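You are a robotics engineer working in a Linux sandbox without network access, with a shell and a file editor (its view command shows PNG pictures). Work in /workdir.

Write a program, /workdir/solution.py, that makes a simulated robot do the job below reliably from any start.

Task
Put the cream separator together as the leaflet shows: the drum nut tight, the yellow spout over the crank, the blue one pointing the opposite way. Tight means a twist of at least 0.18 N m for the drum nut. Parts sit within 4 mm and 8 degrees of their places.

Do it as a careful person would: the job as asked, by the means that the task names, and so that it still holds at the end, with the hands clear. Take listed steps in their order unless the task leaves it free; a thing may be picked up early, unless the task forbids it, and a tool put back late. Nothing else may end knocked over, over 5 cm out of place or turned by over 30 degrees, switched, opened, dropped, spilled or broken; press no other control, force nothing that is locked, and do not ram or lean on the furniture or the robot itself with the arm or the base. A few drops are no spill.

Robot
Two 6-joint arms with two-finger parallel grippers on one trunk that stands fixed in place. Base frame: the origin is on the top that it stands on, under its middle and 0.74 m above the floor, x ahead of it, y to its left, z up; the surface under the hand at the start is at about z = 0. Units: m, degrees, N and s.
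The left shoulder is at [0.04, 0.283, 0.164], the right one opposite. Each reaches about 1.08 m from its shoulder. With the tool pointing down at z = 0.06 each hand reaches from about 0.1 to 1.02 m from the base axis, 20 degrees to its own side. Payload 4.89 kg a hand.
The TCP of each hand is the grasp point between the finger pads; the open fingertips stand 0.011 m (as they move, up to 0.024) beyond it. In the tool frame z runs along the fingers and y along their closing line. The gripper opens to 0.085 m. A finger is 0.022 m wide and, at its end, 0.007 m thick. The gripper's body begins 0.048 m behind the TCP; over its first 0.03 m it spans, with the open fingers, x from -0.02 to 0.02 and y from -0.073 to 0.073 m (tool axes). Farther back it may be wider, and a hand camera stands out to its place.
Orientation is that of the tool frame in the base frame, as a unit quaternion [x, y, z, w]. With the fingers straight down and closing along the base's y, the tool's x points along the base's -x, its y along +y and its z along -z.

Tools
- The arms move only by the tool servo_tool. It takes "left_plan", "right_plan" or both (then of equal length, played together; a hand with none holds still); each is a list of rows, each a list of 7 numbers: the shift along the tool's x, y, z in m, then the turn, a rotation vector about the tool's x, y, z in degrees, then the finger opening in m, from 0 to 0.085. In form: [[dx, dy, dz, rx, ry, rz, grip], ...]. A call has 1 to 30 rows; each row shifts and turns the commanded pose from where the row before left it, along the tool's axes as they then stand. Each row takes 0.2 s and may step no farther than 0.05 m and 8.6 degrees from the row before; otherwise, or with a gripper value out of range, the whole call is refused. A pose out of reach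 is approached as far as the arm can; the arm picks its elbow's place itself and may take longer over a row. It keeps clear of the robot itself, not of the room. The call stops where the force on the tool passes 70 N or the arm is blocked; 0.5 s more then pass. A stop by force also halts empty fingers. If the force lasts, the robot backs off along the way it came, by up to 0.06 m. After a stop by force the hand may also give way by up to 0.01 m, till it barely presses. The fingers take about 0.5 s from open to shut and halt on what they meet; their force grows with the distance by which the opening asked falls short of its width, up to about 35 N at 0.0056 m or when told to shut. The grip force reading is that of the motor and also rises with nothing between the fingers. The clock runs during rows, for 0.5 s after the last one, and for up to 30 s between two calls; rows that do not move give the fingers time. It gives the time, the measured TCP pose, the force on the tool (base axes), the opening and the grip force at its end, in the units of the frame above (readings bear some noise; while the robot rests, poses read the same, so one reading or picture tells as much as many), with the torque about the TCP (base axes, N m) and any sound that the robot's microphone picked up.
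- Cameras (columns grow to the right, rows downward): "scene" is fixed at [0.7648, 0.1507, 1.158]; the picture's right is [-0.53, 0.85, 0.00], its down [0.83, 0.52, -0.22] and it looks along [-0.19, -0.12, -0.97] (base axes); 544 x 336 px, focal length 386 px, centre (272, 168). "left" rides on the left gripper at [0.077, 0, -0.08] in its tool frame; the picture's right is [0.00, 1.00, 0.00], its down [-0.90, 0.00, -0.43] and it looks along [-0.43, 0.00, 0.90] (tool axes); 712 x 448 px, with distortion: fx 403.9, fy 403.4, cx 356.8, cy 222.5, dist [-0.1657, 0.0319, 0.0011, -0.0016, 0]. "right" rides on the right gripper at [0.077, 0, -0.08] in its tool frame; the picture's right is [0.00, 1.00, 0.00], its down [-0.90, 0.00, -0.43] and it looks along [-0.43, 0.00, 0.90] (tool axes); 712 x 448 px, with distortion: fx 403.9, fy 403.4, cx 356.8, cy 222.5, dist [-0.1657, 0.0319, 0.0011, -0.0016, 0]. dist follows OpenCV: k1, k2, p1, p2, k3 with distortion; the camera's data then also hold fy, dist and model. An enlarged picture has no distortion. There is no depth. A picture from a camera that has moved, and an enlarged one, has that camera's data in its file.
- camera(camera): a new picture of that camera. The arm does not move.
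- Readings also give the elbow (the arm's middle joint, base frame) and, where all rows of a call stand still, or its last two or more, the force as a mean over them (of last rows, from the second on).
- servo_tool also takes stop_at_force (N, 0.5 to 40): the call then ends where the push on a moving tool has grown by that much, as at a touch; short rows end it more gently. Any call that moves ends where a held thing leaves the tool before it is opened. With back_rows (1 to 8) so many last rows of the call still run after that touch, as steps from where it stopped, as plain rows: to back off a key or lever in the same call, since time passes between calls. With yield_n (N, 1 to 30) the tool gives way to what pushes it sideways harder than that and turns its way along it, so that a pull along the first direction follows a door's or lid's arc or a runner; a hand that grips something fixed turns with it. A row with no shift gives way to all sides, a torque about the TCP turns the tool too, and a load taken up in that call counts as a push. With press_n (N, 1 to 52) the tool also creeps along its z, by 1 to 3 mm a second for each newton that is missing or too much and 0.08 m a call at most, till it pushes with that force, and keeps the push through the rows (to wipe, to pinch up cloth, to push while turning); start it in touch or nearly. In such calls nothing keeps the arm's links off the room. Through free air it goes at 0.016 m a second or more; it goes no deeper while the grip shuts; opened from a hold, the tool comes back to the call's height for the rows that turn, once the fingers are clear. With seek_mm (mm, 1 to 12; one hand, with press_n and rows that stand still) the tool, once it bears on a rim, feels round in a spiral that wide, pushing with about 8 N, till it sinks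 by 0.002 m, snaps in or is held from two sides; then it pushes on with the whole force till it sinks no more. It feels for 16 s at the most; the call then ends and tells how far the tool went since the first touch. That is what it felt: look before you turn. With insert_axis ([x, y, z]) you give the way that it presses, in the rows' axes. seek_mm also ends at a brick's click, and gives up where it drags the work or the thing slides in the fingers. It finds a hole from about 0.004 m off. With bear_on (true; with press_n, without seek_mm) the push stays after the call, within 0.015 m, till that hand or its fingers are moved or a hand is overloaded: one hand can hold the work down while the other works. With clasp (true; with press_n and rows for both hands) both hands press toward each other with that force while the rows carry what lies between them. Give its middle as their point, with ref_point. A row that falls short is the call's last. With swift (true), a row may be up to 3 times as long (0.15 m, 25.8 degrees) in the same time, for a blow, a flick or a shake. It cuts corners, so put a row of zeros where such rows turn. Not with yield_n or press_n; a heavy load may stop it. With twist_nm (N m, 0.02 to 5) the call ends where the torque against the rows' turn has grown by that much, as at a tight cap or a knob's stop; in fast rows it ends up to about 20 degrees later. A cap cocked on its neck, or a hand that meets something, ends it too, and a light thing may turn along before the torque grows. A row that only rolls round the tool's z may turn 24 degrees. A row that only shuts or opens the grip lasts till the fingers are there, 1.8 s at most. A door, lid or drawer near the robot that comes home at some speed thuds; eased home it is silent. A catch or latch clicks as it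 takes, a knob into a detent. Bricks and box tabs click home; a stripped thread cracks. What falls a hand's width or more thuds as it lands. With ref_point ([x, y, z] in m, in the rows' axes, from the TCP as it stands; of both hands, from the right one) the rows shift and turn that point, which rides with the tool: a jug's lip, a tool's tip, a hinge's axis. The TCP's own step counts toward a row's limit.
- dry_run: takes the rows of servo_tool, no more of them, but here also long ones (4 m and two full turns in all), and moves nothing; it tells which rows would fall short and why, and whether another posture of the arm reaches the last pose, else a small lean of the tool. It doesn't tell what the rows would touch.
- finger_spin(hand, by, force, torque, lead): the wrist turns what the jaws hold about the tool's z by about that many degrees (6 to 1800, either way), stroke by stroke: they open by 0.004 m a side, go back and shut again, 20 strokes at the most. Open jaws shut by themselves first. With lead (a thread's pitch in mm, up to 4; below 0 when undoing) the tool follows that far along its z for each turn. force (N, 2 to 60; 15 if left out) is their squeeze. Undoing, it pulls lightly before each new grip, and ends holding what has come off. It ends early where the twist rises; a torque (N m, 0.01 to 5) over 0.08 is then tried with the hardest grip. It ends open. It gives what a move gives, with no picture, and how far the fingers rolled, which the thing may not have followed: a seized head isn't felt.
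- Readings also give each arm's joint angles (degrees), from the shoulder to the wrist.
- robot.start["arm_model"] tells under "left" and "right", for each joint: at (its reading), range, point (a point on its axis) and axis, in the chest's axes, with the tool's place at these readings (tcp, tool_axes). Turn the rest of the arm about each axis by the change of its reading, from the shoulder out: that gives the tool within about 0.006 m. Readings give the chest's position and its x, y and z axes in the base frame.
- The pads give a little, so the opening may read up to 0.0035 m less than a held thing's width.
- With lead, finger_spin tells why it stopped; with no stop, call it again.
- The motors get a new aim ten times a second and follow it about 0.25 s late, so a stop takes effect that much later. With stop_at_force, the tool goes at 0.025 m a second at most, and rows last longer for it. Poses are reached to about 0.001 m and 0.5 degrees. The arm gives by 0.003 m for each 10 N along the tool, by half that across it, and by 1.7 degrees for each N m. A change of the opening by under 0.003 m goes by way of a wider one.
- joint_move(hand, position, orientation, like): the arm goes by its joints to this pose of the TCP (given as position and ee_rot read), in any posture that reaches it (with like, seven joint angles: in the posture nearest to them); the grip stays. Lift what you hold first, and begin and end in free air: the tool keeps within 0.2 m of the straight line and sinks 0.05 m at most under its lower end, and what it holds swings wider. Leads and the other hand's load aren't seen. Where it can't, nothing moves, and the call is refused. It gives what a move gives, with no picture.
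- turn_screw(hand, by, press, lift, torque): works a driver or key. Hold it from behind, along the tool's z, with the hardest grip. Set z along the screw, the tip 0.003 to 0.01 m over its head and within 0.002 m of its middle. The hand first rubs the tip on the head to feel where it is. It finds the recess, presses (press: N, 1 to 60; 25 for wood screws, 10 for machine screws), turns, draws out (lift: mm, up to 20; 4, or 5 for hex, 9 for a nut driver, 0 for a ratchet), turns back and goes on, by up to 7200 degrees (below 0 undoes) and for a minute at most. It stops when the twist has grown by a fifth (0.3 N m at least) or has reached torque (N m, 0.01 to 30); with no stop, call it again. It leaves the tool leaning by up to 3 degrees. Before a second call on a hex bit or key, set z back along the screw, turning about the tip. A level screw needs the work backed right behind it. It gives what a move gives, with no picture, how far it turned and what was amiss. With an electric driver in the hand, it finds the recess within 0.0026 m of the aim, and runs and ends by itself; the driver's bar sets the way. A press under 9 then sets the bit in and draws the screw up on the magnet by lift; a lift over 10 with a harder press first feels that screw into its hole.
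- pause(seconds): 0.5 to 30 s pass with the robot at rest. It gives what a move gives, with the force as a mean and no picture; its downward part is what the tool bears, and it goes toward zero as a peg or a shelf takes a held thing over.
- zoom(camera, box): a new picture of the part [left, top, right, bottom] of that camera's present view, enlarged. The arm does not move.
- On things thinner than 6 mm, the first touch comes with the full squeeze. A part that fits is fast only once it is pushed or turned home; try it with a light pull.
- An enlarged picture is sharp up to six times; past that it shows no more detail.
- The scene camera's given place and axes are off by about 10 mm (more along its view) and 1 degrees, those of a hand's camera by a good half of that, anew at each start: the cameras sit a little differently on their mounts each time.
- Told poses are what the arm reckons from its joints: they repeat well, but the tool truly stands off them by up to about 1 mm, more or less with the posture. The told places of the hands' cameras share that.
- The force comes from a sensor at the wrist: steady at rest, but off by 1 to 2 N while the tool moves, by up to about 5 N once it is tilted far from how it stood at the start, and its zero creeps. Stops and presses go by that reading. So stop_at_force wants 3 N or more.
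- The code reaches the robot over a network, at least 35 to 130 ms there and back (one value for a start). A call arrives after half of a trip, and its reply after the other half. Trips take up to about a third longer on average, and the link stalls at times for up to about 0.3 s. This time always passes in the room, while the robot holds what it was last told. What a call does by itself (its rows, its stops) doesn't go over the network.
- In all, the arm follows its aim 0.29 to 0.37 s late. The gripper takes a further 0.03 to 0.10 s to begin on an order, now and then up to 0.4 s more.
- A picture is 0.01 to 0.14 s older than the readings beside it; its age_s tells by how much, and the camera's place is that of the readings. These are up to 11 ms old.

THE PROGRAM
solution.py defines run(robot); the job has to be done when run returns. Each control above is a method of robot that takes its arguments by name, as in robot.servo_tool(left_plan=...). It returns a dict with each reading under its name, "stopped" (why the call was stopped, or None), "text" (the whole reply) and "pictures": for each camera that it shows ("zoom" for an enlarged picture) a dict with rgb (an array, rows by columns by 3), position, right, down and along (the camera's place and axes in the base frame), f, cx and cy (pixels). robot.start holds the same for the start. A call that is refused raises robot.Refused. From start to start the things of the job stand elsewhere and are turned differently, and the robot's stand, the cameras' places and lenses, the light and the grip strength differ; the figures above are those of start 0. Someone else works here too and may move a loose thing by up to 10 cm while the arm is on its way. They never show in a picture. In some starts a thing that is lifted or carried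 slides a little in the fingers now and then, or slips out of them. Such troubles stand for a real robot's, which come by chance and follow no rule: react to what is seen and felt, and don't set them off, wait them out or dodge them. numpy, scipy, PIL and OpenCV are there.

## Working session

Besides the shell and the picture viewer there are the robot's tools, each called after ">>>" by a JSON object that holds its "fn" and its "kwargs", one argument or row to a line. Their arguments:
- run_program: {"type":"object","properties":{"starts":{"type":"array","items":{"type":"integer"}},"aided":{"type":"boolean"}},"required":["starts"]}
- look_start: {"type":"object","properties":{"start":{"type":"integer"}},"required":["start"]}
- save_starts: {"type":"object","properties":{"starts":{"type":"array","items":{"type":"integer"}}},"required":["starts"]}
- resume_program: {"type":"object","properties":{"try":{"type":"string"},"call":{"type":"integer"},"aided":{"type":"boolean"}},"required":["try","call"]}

Start 0 reads:
time_s: 0.0
left_position: [0.5171, 0.2166, 0.4175]
left_ee_rot: [0.001, 1.0, 0.0, 0.0]
left_contact_force: [0.0, 0.0, 0.0]
left_wrist_torque: [0.0, 0.0, 0.0]
left_finger_gap: 0.0852
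left_grasp_force: 0.0
left_joint angles: [8.4, -0.5, 0.0, 80.1, 79.6, 90.0, 8.3]
left_elbow: [0.056, 0.414, 0.589]
right_position: [0.5177, -0.2154, 0.3828]
right_ee_rot: [0.0, 1.0, 0.0, 0.001]
right_contact_force: [0.0, 0.0, 0.0]
right_wrist_torque: [0.0, 0.0, 0.0]
right_finger_gap: 0.0852
right_grasp_force: 0.0
right_joint angles: [8.6, -1.0, 0.0, 85.7, 84.8, 90.0, 8.5]
right_elbow: [0.052, -0.414, 0.5889]
chest position: [0.0, 0.0, 0.164]
chest axes: [[1.0, -0.0002, 0.0], [0.0002, 1.0, 0.0], [0.0, 0.0, 1.0]]
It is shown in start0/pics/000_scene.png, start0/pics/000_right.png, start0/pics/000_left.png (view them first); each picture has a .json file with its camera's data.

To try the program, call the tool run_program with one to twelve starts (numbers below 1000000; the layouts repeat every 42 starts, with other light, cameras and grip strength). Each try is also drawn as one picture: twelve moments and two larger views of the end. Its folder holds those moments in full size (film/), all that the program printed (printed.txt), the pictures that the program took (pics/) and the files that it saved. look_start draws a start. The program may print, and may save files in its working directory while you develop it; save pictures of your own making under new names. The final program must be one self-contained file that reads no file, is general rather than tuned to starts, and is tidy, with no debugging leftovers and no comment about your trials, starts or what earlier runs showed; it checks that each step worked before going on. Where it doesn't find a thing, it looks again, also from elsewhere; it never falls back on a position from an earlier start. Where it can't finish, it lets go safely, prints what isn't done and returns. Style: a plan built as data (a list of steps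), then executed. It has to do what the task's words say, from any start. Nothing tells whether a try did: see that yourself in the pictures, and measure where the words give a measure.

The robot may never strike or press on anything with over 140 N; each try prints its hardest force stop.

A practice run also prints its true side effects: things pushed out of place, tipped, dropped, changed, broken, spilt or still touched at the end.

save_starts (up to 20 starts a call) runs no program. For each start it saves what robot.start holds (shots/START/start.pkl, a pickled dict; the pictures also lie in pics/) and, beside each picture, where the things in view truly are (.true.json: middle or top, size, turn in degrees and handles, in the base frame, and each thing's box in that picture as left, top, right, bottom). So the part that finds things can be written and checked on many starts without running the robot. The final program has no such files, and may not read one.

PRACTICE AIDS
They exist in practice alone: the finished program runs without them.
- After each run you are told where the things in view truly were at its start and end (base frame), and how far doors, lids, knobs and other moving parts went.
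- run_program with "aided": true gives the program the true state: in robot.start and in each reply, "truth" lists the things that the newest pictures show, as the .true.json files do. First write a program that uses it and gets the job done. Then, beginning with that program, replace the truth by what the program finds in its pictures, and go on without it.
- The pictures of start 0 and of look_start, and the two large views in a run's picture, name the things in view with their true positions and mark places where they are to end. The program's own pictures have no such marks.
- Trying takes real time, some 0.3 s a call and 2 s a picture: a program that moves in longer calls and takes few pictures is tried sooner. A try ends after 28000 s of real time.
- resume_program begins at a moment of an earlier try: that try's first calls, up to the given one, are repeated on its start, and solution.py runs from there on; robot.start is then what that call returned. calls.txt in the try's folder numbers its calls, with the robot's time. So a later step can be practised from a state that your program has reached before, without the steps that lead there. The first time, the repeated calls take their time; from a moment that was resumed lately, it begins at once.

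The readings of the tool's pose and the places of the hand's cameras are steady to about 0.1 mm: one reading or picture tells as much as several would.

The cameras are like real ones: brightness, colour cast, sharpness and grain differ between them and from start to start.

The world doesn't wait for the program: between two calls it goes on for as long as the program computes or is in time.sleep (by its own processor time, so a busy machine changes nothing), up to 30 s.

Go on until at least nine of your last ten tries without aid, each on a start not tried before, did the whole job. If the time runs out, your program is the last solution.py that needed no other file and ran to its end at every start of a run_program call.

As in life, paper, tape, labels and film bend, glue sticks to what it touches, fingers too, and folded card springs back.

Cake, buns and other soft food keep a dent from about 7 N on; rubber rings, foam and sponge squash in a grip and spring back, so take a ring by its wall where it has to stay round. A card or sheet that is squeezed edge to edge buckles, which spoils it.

```bash
cd /workdir; ls -laR . | head -50; cat start0/pics/*.json; python3 -c "import cv2, scipy, numpy; print(cv2.__version__, scipy.__version__, numpy.__version__)"; nproc; free -g
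```

```text
.:
total 16
drwxr-xr-x  4 agent agent 4096 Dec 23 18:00 .
drwxr-xr-x 22 root  root  4096 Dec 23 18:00 ..
drwxr-xr-x  2 agent agent 4096 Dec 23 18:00 pics
drwxr-xr-x  3 agent agent 4096 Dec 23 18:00 start0

./pics:
total 8
drwxr-xr-x 2 agent agent 4096 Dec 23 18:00 .
drwxr-xr-x 4 agent agent 4096 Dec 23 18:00 ..

./start0:
total 12
drwxr-xr-x 3 agent agent 4096 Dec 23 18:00 .
drwxr-xr-x 4 agent agent 4096 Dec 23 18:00 ..
drwxr-xr-x 2 agent agent 4096 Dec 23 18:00 pics

./start0/pics:
total 1204
drwxr-xr-x 2 agent agent   4096 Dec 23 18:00 .
drwxr-xr-x 3 agent agent   4096 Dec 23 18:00 ..
-rw-r--r-- 1 agent agent    271 Jan  1  1970 000_left.json
-rw-r--r-- 1 agent agent 472066 Jan  1  1970 000_left.png
-rw-r--r-- 1 agent agent    274 Jan  1  1970 000_right.json
-rw-r--r-- 1 agent agent 415185 Jan  1  1970 000_right.png
-rw-r--r-- 1 agent agent    196 Jan  1  1970 000_scene.json
-rw-r--r-- 1 agent agent 318793 Jan  1  1970 000_scene.png
{"position": [0.4393, 0.2174, 0.498], "right": [0.0009, 1.0, 0.0013], "down": [0.9024, -0.0014, 0.431], "along": [0.431, 0.0008, -0.9024], "f": 403.9, "cx": 356.8, "cy": 222.5, "fy": 403.4, "dist": [-0.1657, 0.0319, 0.0011, -0.0016, 0], "model": "radial", "age_s": 0.104}{"position": [0.4404, -0.216, 0.4633], "right": [-0.0017, 1.0, 0.0015], "down": [0.9018, 0.0009, 0.4321], "along": [0.4321, 0.0021, -0.9018], "f": 403.9, "cx": 356.8, "cy": 222.5, "fy": 403.4, "dist": [-0.1657, 0.0319, 0.0011, -0.0016, 0], "model": "radial", "age_s": 0.108}{"position": [0.7648, 0.1507, 1.158], "right": [-0.5312, 0.8472, 0.0], "down": [0.826, 0.5179, -0.2228], "along": [-0.1887, -0.1183, -0.9749], "f": 386.3, "cx": 272.0, "cy": 168.0, "age_s": 0.083}4.12.0 1.16.1 2.3.5
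2
               total        used        free      shared  buff/cache   available
Mem:               3           0           3           0           0           3
Swap:              0           0           0
```

View /workdir/start0/pics/000_scene.png

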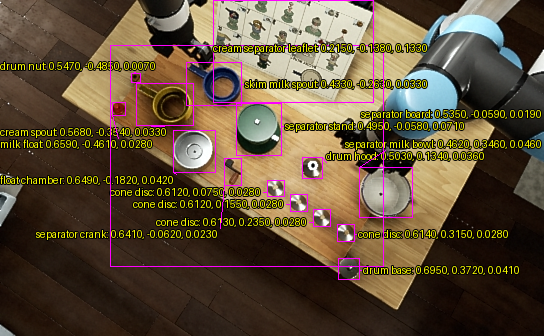

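View /workdir/start0/pics/000_right.png

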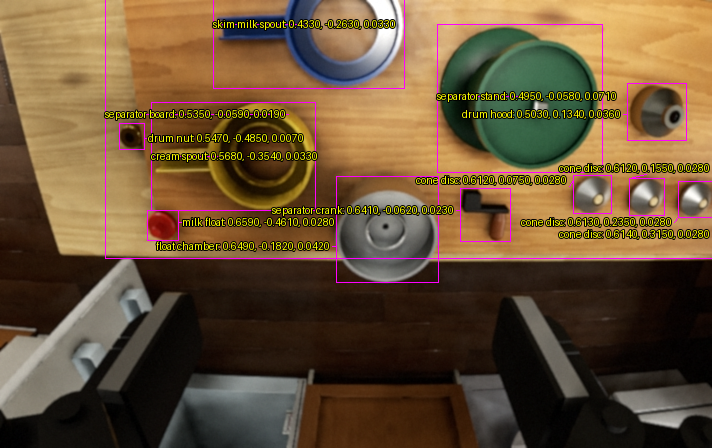

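View /workdir/start0/pics/000_left.png

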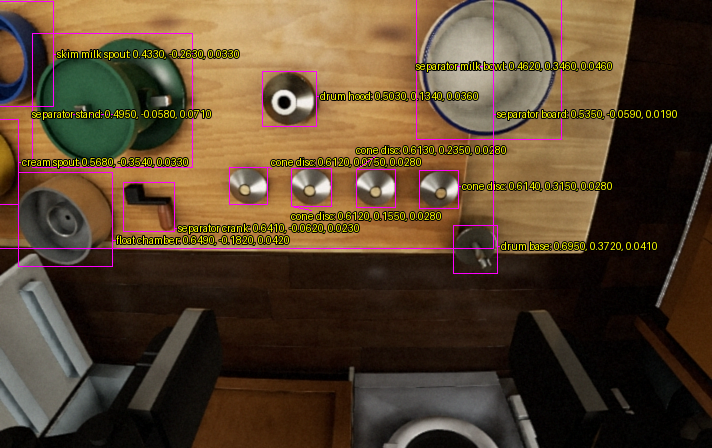

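>>> {"fn": "save_starts", "kwargs": {
  "starts": [0,1,2,3,4,5,6,7,8,9,10,11,12,13,14,15,16,17,18,19]
}}

```text
shots/0: start.pkl, pics/000_scene.true.json, pics/000_right.true.json, pics/000_left.true.json
shots/1: start.pkl, pics/000_scene.true.json, pics/000_right.true.json, pics/000_left.true.json
shots/2: start.pkl, pics/000_scene.true.json, pics/000_right.true.json, pics/000_left.true.json
shots/3: start.pkl, pics/000_scene.true.json, pics/000_right.true.json, pics/000_left.true.json
shots/4: start.pkl, pics/000_scene.true.json, pics/000_right.true.json, pics/000_left.true.json
shots/5: start.pkl, pics/000_scene.true.json, pics/000_right.true.json, pics/000_left.true.json
shots/6: start.pkl, pics/000_scene.true.json, pics/000_right.true.json, pics/000_left.true.json
shots/7: start.pkl, pics/000_scene.true.json, pics/000_right.true.json, pics/000_left.true.json
shots/8: start.pkl, pics/000_scene.true.json, pics/000_right.true.json, pics/000_left.true.json
shots/9: start.pkl, pics/000_scene.true.json, pics/000_right.true.json, pics/000_left.true.json
shots/10: start.pkl, pics/000_scene.true.json, pics/000_right.true.json, pics/000_left.true.json
shots/11: start.pkl, pics/000_scene.true.json, pics/000_right.true.json, pics/000_left.true.json
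shots/12: start.pkl, pics/000_scene.true.json, pics/000_right.true.json, pics/000_left.true.json
shots/13: start.pkl, pics/000_scene.true.json, pics/000_right.true.json, pics/000_left.true.json
shots/14: start.pkl, pics/000_scene.true.json, pics/000_right.true.json, pics/000_left.true.json
shots/15: start.pkl, pics/000_scene.true.json, pics/000_right.true.json, pics/000_left.true.json
shots/16: start.pkl, pics/000_scene.true.json, pics/000_right.true.json, pics/000_left.true.json
shots/17: start.pkl, pics/000_scene.true.json, pics/000_right.true.json, pics/000_left.true.json
shots/18: start.pkl, pics/000_scene.true.json, pics/000_right.true.json, pics/000_left.true.json
shots/19: start.pkl, pics/000_scene.true.json, pics/000_right.true.json, pics/000_left.true.json
```

```bash
cd /workdir; cat > solution.py <<'EOF'
import numpy as np
def run(robot):
    print(robot.start.keys())
    print(robot.start["text"])
    print(robot.start.get("truth"))
    print(robot.start["arm_model"])
    r = robot.zoom(camera="scene", box=[200,0,380,112])
    print(r["text"])
    r = robot.zoom(camera="scene", box=[210,0,300,56])
    r = robot.zoom(camera="scene", box=[290,0,380,56])
    r = robot.zoom(camera="scene", box=[210,50,300,106])
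    r = robot.zoom(camera="scene", box=[290,50,380,106])
    print({k:(v if k!='rgb' else v.shape) for k,v in r["pictures"]["zoom"].items()})
EOF
```

```text
(no output)
```

>>> {"fn": "run_program", "kwargs": {
  "starts": [0],
  "aided": true
}}

```text
start 0: the program ran to its end; ended at 1 s after 5 calls; force stops 0; side effects: none; picture: runs/002_start0/film.png
truly, at the start (base frame, m): separator stand middle [0.495, -0.058, 0.071], turned 89.0 degrees; drum base middle [0.695, 0.372, 0.041], turned -64.0 degrees; cone disc middle [0.612, 0.075, 0.028], turned 89.0 degrees; cone disc middle [0.612, 0.155, 0.028], turned 89.0 degrees; cone disc middle [0.613, 0.235, 0.028], turned 89.0 degrees; cone disc middle [0.614, 0.315, 0.028], turned 89.0 degrees; drum hood middle [0.503, 0.134, 0.036], turned 92.0 degrees; skim milk spout middle [0.433, -0.263, 0.033], turned -91.0 degrees; cream spout middle [0.568, -0.354, 0.033], turned -88.0 degrees; float chamber middle [0.649, -0.182, 0.042], turned -96.0 degrees; milk float middle [0.659, -0.461, 0.028], turned 0.0 degrees; separator milk bowl middle [0.462, 0.346, 0.046], turned -68.0 degrees; separator crank middle [0.641, -0.062, 0.023], turned 89.0 degrees; drum nut middle [0.547, -0.485, 0.007], turned -4.0 degrees; separator board middle [0.535, -0.059, 0.019], turned 89.0 degrees; cream separator leaflet middle [0.215, -0.138, 0.133], turned 98.0 degrees
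truly, at the end (base frame, m): separator stand middle [0.495, -0.058, 0.071], turned 89.0 degrees; drum base middle [0.695, 0.372, 0.041], turned -64.0 degrees; cone disc middle [0.612, 0.075, 0.028], turned 89.0 degrees; cone disc middle [0.612, 0.155, 0.028], turned 89.0 degrees; cone disc middle [0.613, 0.235, 0.028], turned 89.0 degrees; cone disc middle [0.614, 0.315, 0.028], turned 89.0 degrees; drum hood middle [0.503, 0.134, 0.036], turned 92.0 degrees; skim milk spout middle [0.433, -0.263, 0.033], turned -91.0 degrees; cream spout middle [0.568, -0.354, 0.033], turned -88.0 degrees; float chamber middle [0.649, -0.182, 0.042], turned -96.0 degrees; milk float middle [0.659, -0.461, 0.028], turned 0.0 degrees; separator milk bowl middle [0.462, 0.346, 0.046], turned -68.0 degrees; separator crank middle [0.641, -0.062, 0.023], turned 89.0 degrees; drum nut middle [0.547, -0.485, 0.007], turned -4.0 degrees; separator board middle [0.535, -0.059, 0.019], turned 89.0 degrees; cream separator leaflet middle [0.215, -0.138, 0.133], turned 98.0 degrees
'foot_top_z': [0.014, 0.042]}, {'name': 'separator milk bowl', 'centre': [0.462, 0.346, 0.046], 'size': [0.14, 0.14, 0.064], 'yaw': -68.0, 'tilt': 0, 'foot_top_z': [0.014, 0.078]}, {'name': 'separator crank', 'centre': [0.641, -0.062, 0.023], 'size': [0.057, 0.019, 0.062], 'yaw': 89.0, 'tilt': 90, 'foot_top_z': [0.014, 0.033]}, {'name': 'drum nut', 'centre': [0.547, -0.485, 0.007], 'size': [0.028, 0.028, 0.014], 'yaw': -4.0, 'tilt': 0, 'foot_top_z': [0.0, 0.014]}, {'name': 'separator board', 'centre': [0.535, -0.059, 0.019], 'size': [0.82, 0.33, 0.038], 'yaw': 89.0, 'tilt': 0, 'foot_top_z': [0.0, 0.038]}, {'name': 'cream separator leaflet', 'centre': [0.215, -0.138, 0.133], 'size': [0.42, 0.193, 0.265], 'yaw': 98.0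, 'tilt': 0, 'foot_top_z': [0.0, 0.265]}]
{'left': {'at': [8.43, -0.47, 0.0, 80.08, 79.58, 90.01, 8.31], 'range': [[-170.0, 170.0], [-95.0, 112.0], [0.0, 0.0], [2.0, 164.0], [-66.0, 273.0], [-170.0, 170.0], [-175.0, 175.0]], 'point': [[0.06, 0.42, 0.0], [0.0398, 0.2835, 0.0], [0.0398, 0.2835, 0.0], [0.0555, 0.4136, 0.425], [0.4369, 0.357, 0.4957], [0.4183, 0.2314, 0.4957], [0.5172, 0.2168, 0.3957]], 'axis': [[0.0, 0.0, -1.0], [0.1467, 0.9892, 0.0], [0.0, 0.0, 0.0], [0.1467, 0.9892, 0.0], [-0.1467, -0.9892, 0.0], [0.9892, -0.1467, -0.0005], [0.0005, -0.0003, 1.0]], 'slides': [False, False, False, False, False, False, False], 'tcp': [0.5171, 0.2168, 0.2536], 'tool_axes': [[-1.0, 0.0022, 0.0005], [0.0022, 1.0, 0.0003], [-0.0005, 0.0003, -1.0]]}, 'right': {'at': [8.58, -0.99, 0.0, 85.72, 84.79, 89.98, 8.54], 'range': [[-170.0, 170.0], [-95.0, 112.0], [0.0, 0.0], [2.0, 164.0], [-66.0, 273.0], [-170.0, 170.0], [-175.0, 175.0]], 'point': [[0.06, -0.42, 0.0], [0.0394, -0.2835, 0.0], [0.0394, -0.2835, 0.0], [0.0517, -0.4142, 0.425], [0.4377, -0.3559, 0.461], [0.4187, -0.2303, 0.461], [0.5177, -0.2154, 0.361]], 'axis': [[0.0, 0.0, 1.0], [-0.1492, 0.9888, 0.0], [0.0, 0.0, 0.0], [-0.1492, 0.9888, 0.0], [0.1492, -0.9888, 0.0], [-0.9888, -0.1492, -0.0009], [0.0009, 0.0004, -1.0]], 'slides': [False, False, False, False, False, False, False], 'tcp': [0.5178, -0.2153, 0.219], 'tool_axes': [[-1.0, -0.0007, -0.0009], [-0.0007, 1.0, 0.0004], [0.0009, 0.0004, -1.0]]}}
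3.00 times; it has an f, cx and cy of its own
{'position': array([0.7648, 0.1507, 1.158 ]), 'right': array([-0.5312,  0.8472,  0.    ]), 'down': array([ 0.826 ,  0.5179, -0.2228]), 'along': array([-0.1887, -0.1183, -0.9749]), 'f': 2318.0, 'cx': -106.0, 'cy': 708.0, 'age_s': 0.087, 'rgb': (336, 544, 3)}
```

```bash
cd /workdir; ls -R runs shots/0; cat runs/002_start0/printed.txt | head -c 9000; cat runs/002_start0/calls.txt
```

```text
runs:
002_start0

runs/002_start0:
calls.txt
film
film.png
pics
printed.txt
solution.py

runs/002_start0/film:
00_0s.png
01_0s.png
02_0s.png
03_0s.png
04_0s.png
05_0s.png
06_1s.png
07_1s.png
08_1s.png
09_1s.png
10_1s.png
11_1s.png

runs/002_start0/pics:
000_left.json
000_left.png
000_right.json
000_right.png
000_scene.json
000_scene.png
001_zoom.json
001_zoom.png
002_zoom.json
002_zoom.png
003_zoom.json
003_zoom.png
004_zoom.json
004_zoom.png
005_zoom.json
005_zoom.png

shots/0:
pics
start.pkl

shots/0/pics:
000_left.json
000_left.png
000_left.true.json
000_right.json
000_right.png
000_right.true.json
000_scene.json
000_scene.png
000_scene.true.json
dict_keys(['stopped', 'text', 'time_s', 'left_position', 'left_ee_rot', 'left_contact_force', 'left_wrist_torque', 'left_finger_gap', 'left_grasp_force', 'left_joint angles', 'left_elbow', 'right_position', 'right_ee_rot', 'right_contact_force', 'right_wrist_torque', 'right_finger_gap', 'right_grasp_force', 'right_joint angles', 'right_elbow', 'chest position', 'chest axes', 'truth', 'pictures', 'arm_model'])
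time_s: 0.0
left_position: [0.5171, 0.2166, 0.4175]
left_ee_rot: [0.001, 1.0, 0.0, 0.0]
left_contact_force: [0.0, 0.0, 0.0]
left_wrist_torque: [0.0, 0.0, 0.0]
left_finger_gap: 0.0852
left_grasp_force: 0.0
left_joint angles: [8.4, -0.5, 0.0, 80.1, 79.6, 90.0, 8.3]
left_elbow: [0.056, 0.414, 0.589]
right_position: [0.5177, -0.2154, 0.3828]
right_ee_rot: [0.0, 1.0, 0.0, 0.001]
right_contact_force: [0.0, 0.0, 0.0]
right_wrist_torque: [0.0, 0.0, 0.0]
right_finger_gap: 0.0852
right_grasp_force: 0.0
right_joint angles: [8.6, -1.0, 0.0, 85.7, 84.8, 90.0, 8.5]
right_elbow: [0.052, -0.414, 0.5889]
chest position: [0.0, 0.0, 0.164]
chest axes: [[1.0, -0.0002, 0.0], [0.0002, 1.0, 0.0], [0.0, 0.0, 1.0]]
[{'name': 'separator stand', 'centre': [0.495, -0.058, 0.071], 'size': [0.139, 0.136, 0.113], 'yaw': 89.0, 'tilt': 0, 'foot_top_z': [0.014, 0.127]}, {'name': 'drum base', 'centre': [0.695, 0.372, 0.041], 'size': [0.058, 0.058, 0.081], 'yaw': -64.0, 'tilt': 0, 'foot_top_z': [0.0, 0.081]}, {'name': 'cone disc', 'centre': [0.612, 0.075, 0.028], 'size': [0.048, 0.048, 0.018], 'yaw': 89.0, 'tilt': 0, 'foot_top_z': [0.019, 0.037]}, {'name': 'cone disc', 'centre': [0.612, 0.155, 0.028], 'size': [0.048, 0.048, 0.018], 'yaw': 89.0, 'tilt': 0, 'foot_top_z': [0.019, 0.037]}, {'name': 'cone disc', 'centre': [0.613, 0.235, 0.028], 'size': [0.048, 0.048, 0.018], 'yaw': 89.0, 'tilt': 0, 'foot_top_z': [0.019, 0.037]}, {'name': 'cone disc', 'centre': [0.614, 0.315, 0.028], 'size': [0.048, 0.048, 0.018], 'yaw': 89.0, 'tilt': 0, 'foot_top_z': [0.019, 0.037]}, {'name': 'drum hood', 'centre': [0.503, 0.134, 0.036], 'size': [0.058, 0.058, 0.044], 'yaw': 92.0, 'tilt': 0, 'foot_top_z': [0.014, 0.058]}, {'name': 'skim milk spout', 'centre': [0.433, -0.263, 0.033], 'size': [0.182, 0.112, 0.038], 'yaw': -91.0,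 'tilt': 0, 'foot_top_z': [0.014, 0.052]}, {'name': 'cream spout', 'centre': [0.568, -0.354, 0.033], 'size': [0.182, 0.112, 0.038], 'yaw': -88.0, 'tilt': 0, 'foot_top_z': [0.014, 0.052]}, {'name': 'float chamber', 'centre': [0.649, -0.182, 0.042], 'size': [0.112, 0.112, 0.056], 'yaw': -96.0, 'tilt': 0, 'foot_top_z': [0.014, 0.07]}, {'name': 'milk float', 'centre': [0.659, -0.461, 0.028], 'size': [0.038, 0.038, 0.028], 'yaw': 0.0, 'tilt': 0, 'foot_top_z': [0.014, 0.042]}, {'name': 'separator milk bowl', 'centre': [0.462, 0.346, 0.046], 'size': [0.14, 0.14, 0.064], 'yaw': -68.0, 'tilt': 0, 'foot_top_z': [0.014, 0.078]}, {'name': 'separator crank', 'centre': [0.641, -0.062, 0.023], 'size': [0.057, 0.019, 0.062], 'yaw': 89.0, 'tilt': 90, 'foot_top_z': [0.014, 0.033]}, {'name': 'drum nut', 'centre': [0.547, -0.485, 0.007], 'size': [0.028, 0.028, 0.014], 'yaw': -4.0, 'tilt': 0, 'foot_top_z': [0.0, 0.014]}, {'name': 'separator board', 'centre': [0.535, -0.059, 0.019], 'size': [0.82, 0.33, 0.038], 'yaw': 89.0, 'tilt': 0, 'foot_top_z': [0.0, 0.038]}, {'name': 'cream separator leaflet', 'centre': [0.215, -0.138, 0.133], 'size': [0.42, 0.193, 0.265], 'yaw': 98.0, 'tilt': 0, 'foot_top_z': [0.0, 0.265]}]
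{'left': {'at': [8.43, -0.47, 0.0, 80.08, 79.58, 90.01, 8.31], 'range': [[-170.0, 170.0], [-95.0, 112.0], [0.0, 0.0], [2.0, 164.0], [-66.0, 273.0], [-170.0, 170.0], [-175.0, 175.0]], 'point': [[0.06, 0.42, 0.0], [0.0398, 0.2835, 0.0], [0.0398, 0.2835, 0.0], [0.0555, 0.4136, 0.425], [0.4369, 0.357, 0.4957], [0.4183, 0.2314, 0.4957], [0.5172, 0.2168, 0.3957]], 'axis': [[0.0, 0.0, -1.0], [0.1467, 0.9892, 0.0], [0.0, 0.0, 0.0], [0.1467, 0.9892, 0.0], [-0.1467, -0.9892, 0.0], [0.9892, -0.1467, -0.0005], [0.0005, -0.0003, 1.0]], 'slides': [False, False, False, False, False, False, False], 'tcp': [0.5171, 0.2168, 0.2536], 'tool_axes': [[-1.0, 0.0022, 0.0005], [0.0022, 1.0, 0.0003], [-0.0005, 0.0003, -1.0]]}, 'right': {'at': [8.58, -0.99, 0.0, 85.72, 84.79, 89.98, 8.54], 'range': [[-170.0, 170.0], [-95.0, 112.0], [0.0, 0.0], [2.0, 164.0], [-66.0, 273.0], [-170.0, 170.0], [-175.0, 175.0]], 'point': [[0.06, -0.42, 0.0], [0.0394, -0.2835, 0.0], [0.0394, -0.2835, 0.0], [0.0517, -0.4142, 0.425], [0.4377, -0.3559, 0.461], [0.4187, -0.2303, 0.461], [0.5177, -0.2154, 0.361]], 'axis': [[0.0, 0.0, 1.0], [-0.1492, 0.9888, 0.0], [0.0, 0.0, 0.0], [-0.1492, 0.9888, 0.0], [0.1492, -0.9888, 0.0], [-0.9888, -0.1492, -0.0009], [0.0009, 0.0004, -1.0]], 'slides': [False, False, False, False, False, False, False], 'tcp': [0.5178, -0.2153, 0.219], 'tool_axes': [[-1.0, -0.0007, -0.0009], [-0.0007, 1.0, 0.0004], [0.0009, 0.0004, -1.0]]}}
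3.00 times; it has an f, cx and cy of its own
{'position': array([0.7648, 0.1507, 1.158 ]), 'right': array([-0.5312,  0.8472,  0.    ]), 'down': array([ 0.826 ,  0.5179, -0.2228]), 'along': array([-0.1887, -0.1183, -0.9749]), 'f': 2318.0, 'cx': -106.0, 'cy': 708.0, 'age_s': 0.087, 'rgb': (336, 544, 3)}
1 0.1 s zoom
2 0.2 s zoom
3 0.6 s zoom
4 0.7 s zoom
5 0.9 s zoom
```

View /workdir/runs/002_start0/film.png

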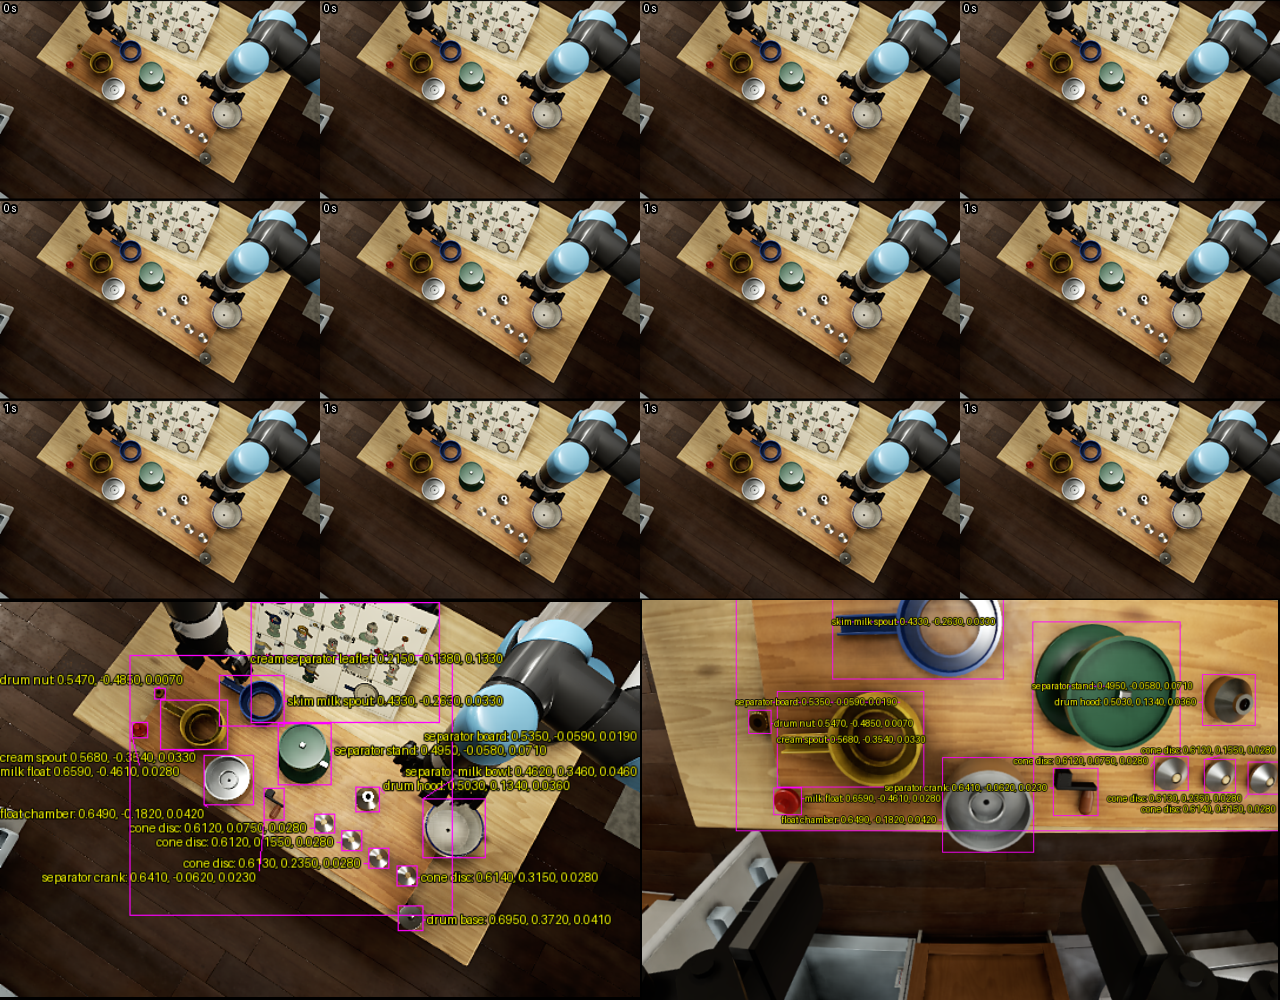

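```bash
cd /workdir; python3 -c "
import cv2, numpy as np
im=[cv2.imread(f'runs/002_start0/pics/00{i}_zoom.png') for i in range(2,6)]
m=np.vstack([np.hstack(im[:2]),np.hstack(im[2:])])
cv2.imwrite('pics/leaf.png',cv2.resize(m,None,fx=1.4,fy=1.4,interpolation=cv2.INTER_CUBIC))
"
```

```text
(no output)
```

View /workdir/pics/leaf.png

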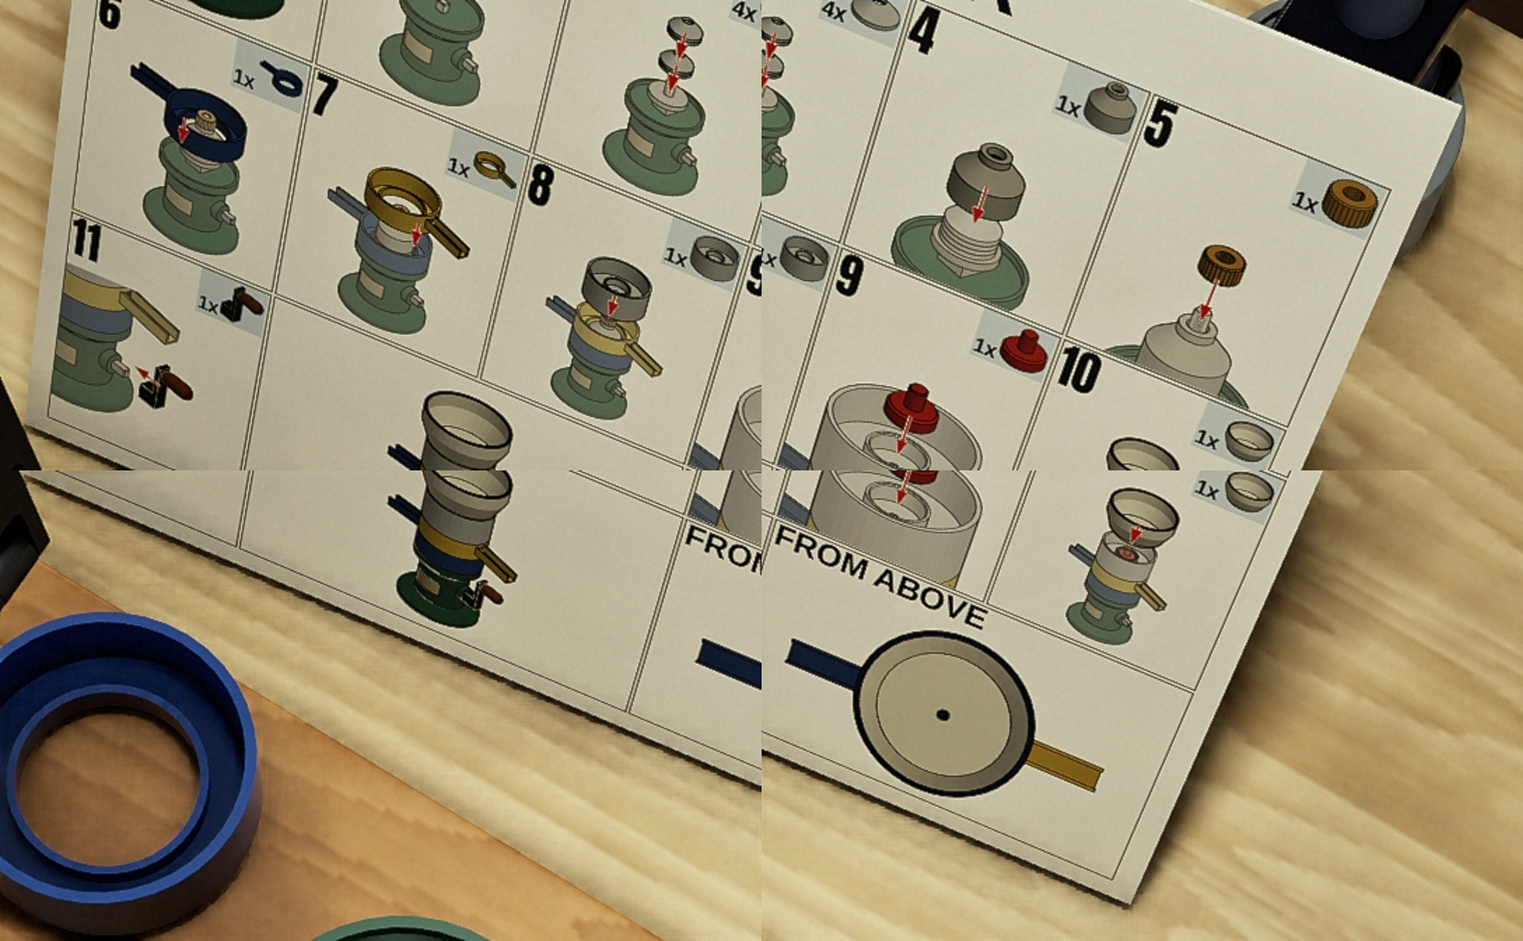

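>>> {"fn": "save_starts", "kwargs": {
  "starts": [42,43,44,45,46,47,48,49,50,51,52,53,54,55,56,57,58,59,60,61]
}}

```text
shots/42: start.pkl, pics/000_scene.true.json, pics/000_right.true.json, pics/000_left.true.json
shots/43: start.pkl, pics/000_scene.true.json, pics/000_right.true.json, pics/000_left.true.json
shots/44: start.pkl, pics/000_scene.true.json, pics/000_right.true.json, pics/000_left.true.json
shots/45: start.pkl, pics/000_scene.true.json, pics/000_right.true.json, pics/000_left.true.json
shots/46: start.pkl, pics/000_scene.true.json, pics/000_right.true.json, pics/000_left.true.json
shots/47: start.pkl, pics/000_scene.true.json, pics/000_right.true.json, pics/000_left.true.json
shots/48: start.pkl, pics/000_scene.true.json, pics/000_right.true.json, pics/000_left.true.json
shots/49: start.pkl, pics/000_scene.true.json, pics/000_right.true.json, pics/000_left.true.json
shots/50: start.pkl, pics/000_scene.true.json, pics/000_right.true.json, pics/000_left.true.json
shots/51: start.pkl, pics/000_scene.true.json, pics/000_right.true.json, pics/000_left.true.json
shots/52: start.pkl, pics/000_scene.true.json, pics/000_right.true.json, pics/000_left.true.json
shots/53: start.pkl, pics/000_scene.true.json, pics/000_right.true.json, pics/000_left.true.json
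shots/54: start.pkl, pics/000_scene.true.json, pics/000_right.true.json, pics/000_left.true.json
shots/55: start.pkl, pics/000_scene.true.json, pics/000_right.true.json, pics/000_left.true.json
shots/56: start.pkl, pics/000_scene.true.json, pics/000_right.true.json, pics/000_left.true.json
shots/57: start.pkl, pics/000_scene.true.json, pics/000_right.true.json, pics/000_left.true.json
shots/58: start.pkl, pics/000_scene.true.json, pics/000_right.true.json, pics/000_left.true.json
shots/59: start.pkl, pics/000_scene.true.json, pics/000_right.true.json, pics/000_left.true.json
shots/60: start.pkl, pics/000_scene.true.json, pics/000_right.true.json, pics/000_left.true.json
shots/61: start.pkl, pics/000_scene.true.json, pics/000_right.true.json, pics/000_left.true.json
```

```bash
cd /workdir; python3 -c "
import cv2, numpy as np, pickle
ims=[pickle.load(open(f'shots/{i}/start.pkl','rb'))['pictures']['scene']['rgb'][:,:,::-1] for i in range(20)]
print([i.shape for i in ims])
ims=[cv2.resize(i,(544,336)) for i in ims]
for k in range(2):
  m=np.vstack([np.hstack(ims[k*9+3*r:k*9+3*r+3]) for r in range(3)])
  cv2.imwrite(f'pics/sc{k}.png',m)
"; cat shots/1/pics/000_scene.true.json | head -c 1500
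```

```text
[(336, 544, 3), (336, 544, 3), (336, 544, 3), (336, 544, 3), (336, 544, 3), (336, 544, 3), (336, 544, 3), (336, 544, 3), (336, 544, 3), (336, 544, 3), (336, 544, 3), (336, 544, 3), (336, 544, 3), (336, 544, 3), (336, 544, 3), (336, 544, 3), (336, 544, 3), (336, 544, 3), (336, 544, 3), (336, 544, 3)]
{"time_s": 0.0, "things": [{"name": "separator stand", "centre": [0.431, -0.034, 0.071], "size": [0.139, 0.136, 0.113], "yaw": -90.0, "tilt": 0, "foot_top_z": [0.014, 0.127], "box": [265, 104, 314, 162]}, {"name": "drum base", "centre": [0.481, 0.097, 0.055], "size": [0.058, 0.058, 0.081], "yaw": 156.0, "tilt": 0, "foot_top_z": [0.014, 0.095], "box": [317, 159, 339, 180]}, {"name": "cone disc", "centre": [0.596, 0.081, 0.028], "size": [0.048, 0.048, 0.018], "yaw": 90.0, "tilt": 0, "foot_top_z": [0.019, 0.037], "box": [297, 197, 315, 215]}, {"name": "cone disc", "centre": [0.596, 0.161, 0.028], "size": [0.048, 0.048, 0.018], "yaw": 90.0, "tilt": 0, "foot_top_z": [0.019, 0.037], "box": [325, 209, 344, 227]}, {"name": "cone disc", "centre": [0.597, 0.241, 0.028], "size": [0.048, 0.048, 0.018], "yaw": 90.0, "tilt": 0, "foot_top_z": [0.019, 0.037], "box": [354, 220, 373, 239]}, {"name": "cone disc", "centre": [0.597, 0.321, 0.028], "size": [0.048, 0.048, 0.018], "yaw": 90.0, "tilt": 0, "foot_top_z": [0.019, 0.037], "box": [384, 232, 403, 251]}, {"name": "drum hood", "centre": [0.383, 0.142, 0.036], "size": [0.058, 0.058, 0.044], "yaw": -26.0, "tilt": 0, "foot_top_z": [0.014, 0.058], "box": [343, 134, 366, 157]}, {"name": "skim milk spout", "centre": [0.419, -0.258, 0.033], "size": [0.182, 0.112, 0.038], "yaw": -90.0, "tilt": 0, "foot_top_z": [0.014, 0.052], "box": [188, 90, 249, 130]}, {"name": "cream spout", "centre": [0.518, -0.354, 0.033], "size": [0.182, 0.112, 0.038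], "yaw": 
```

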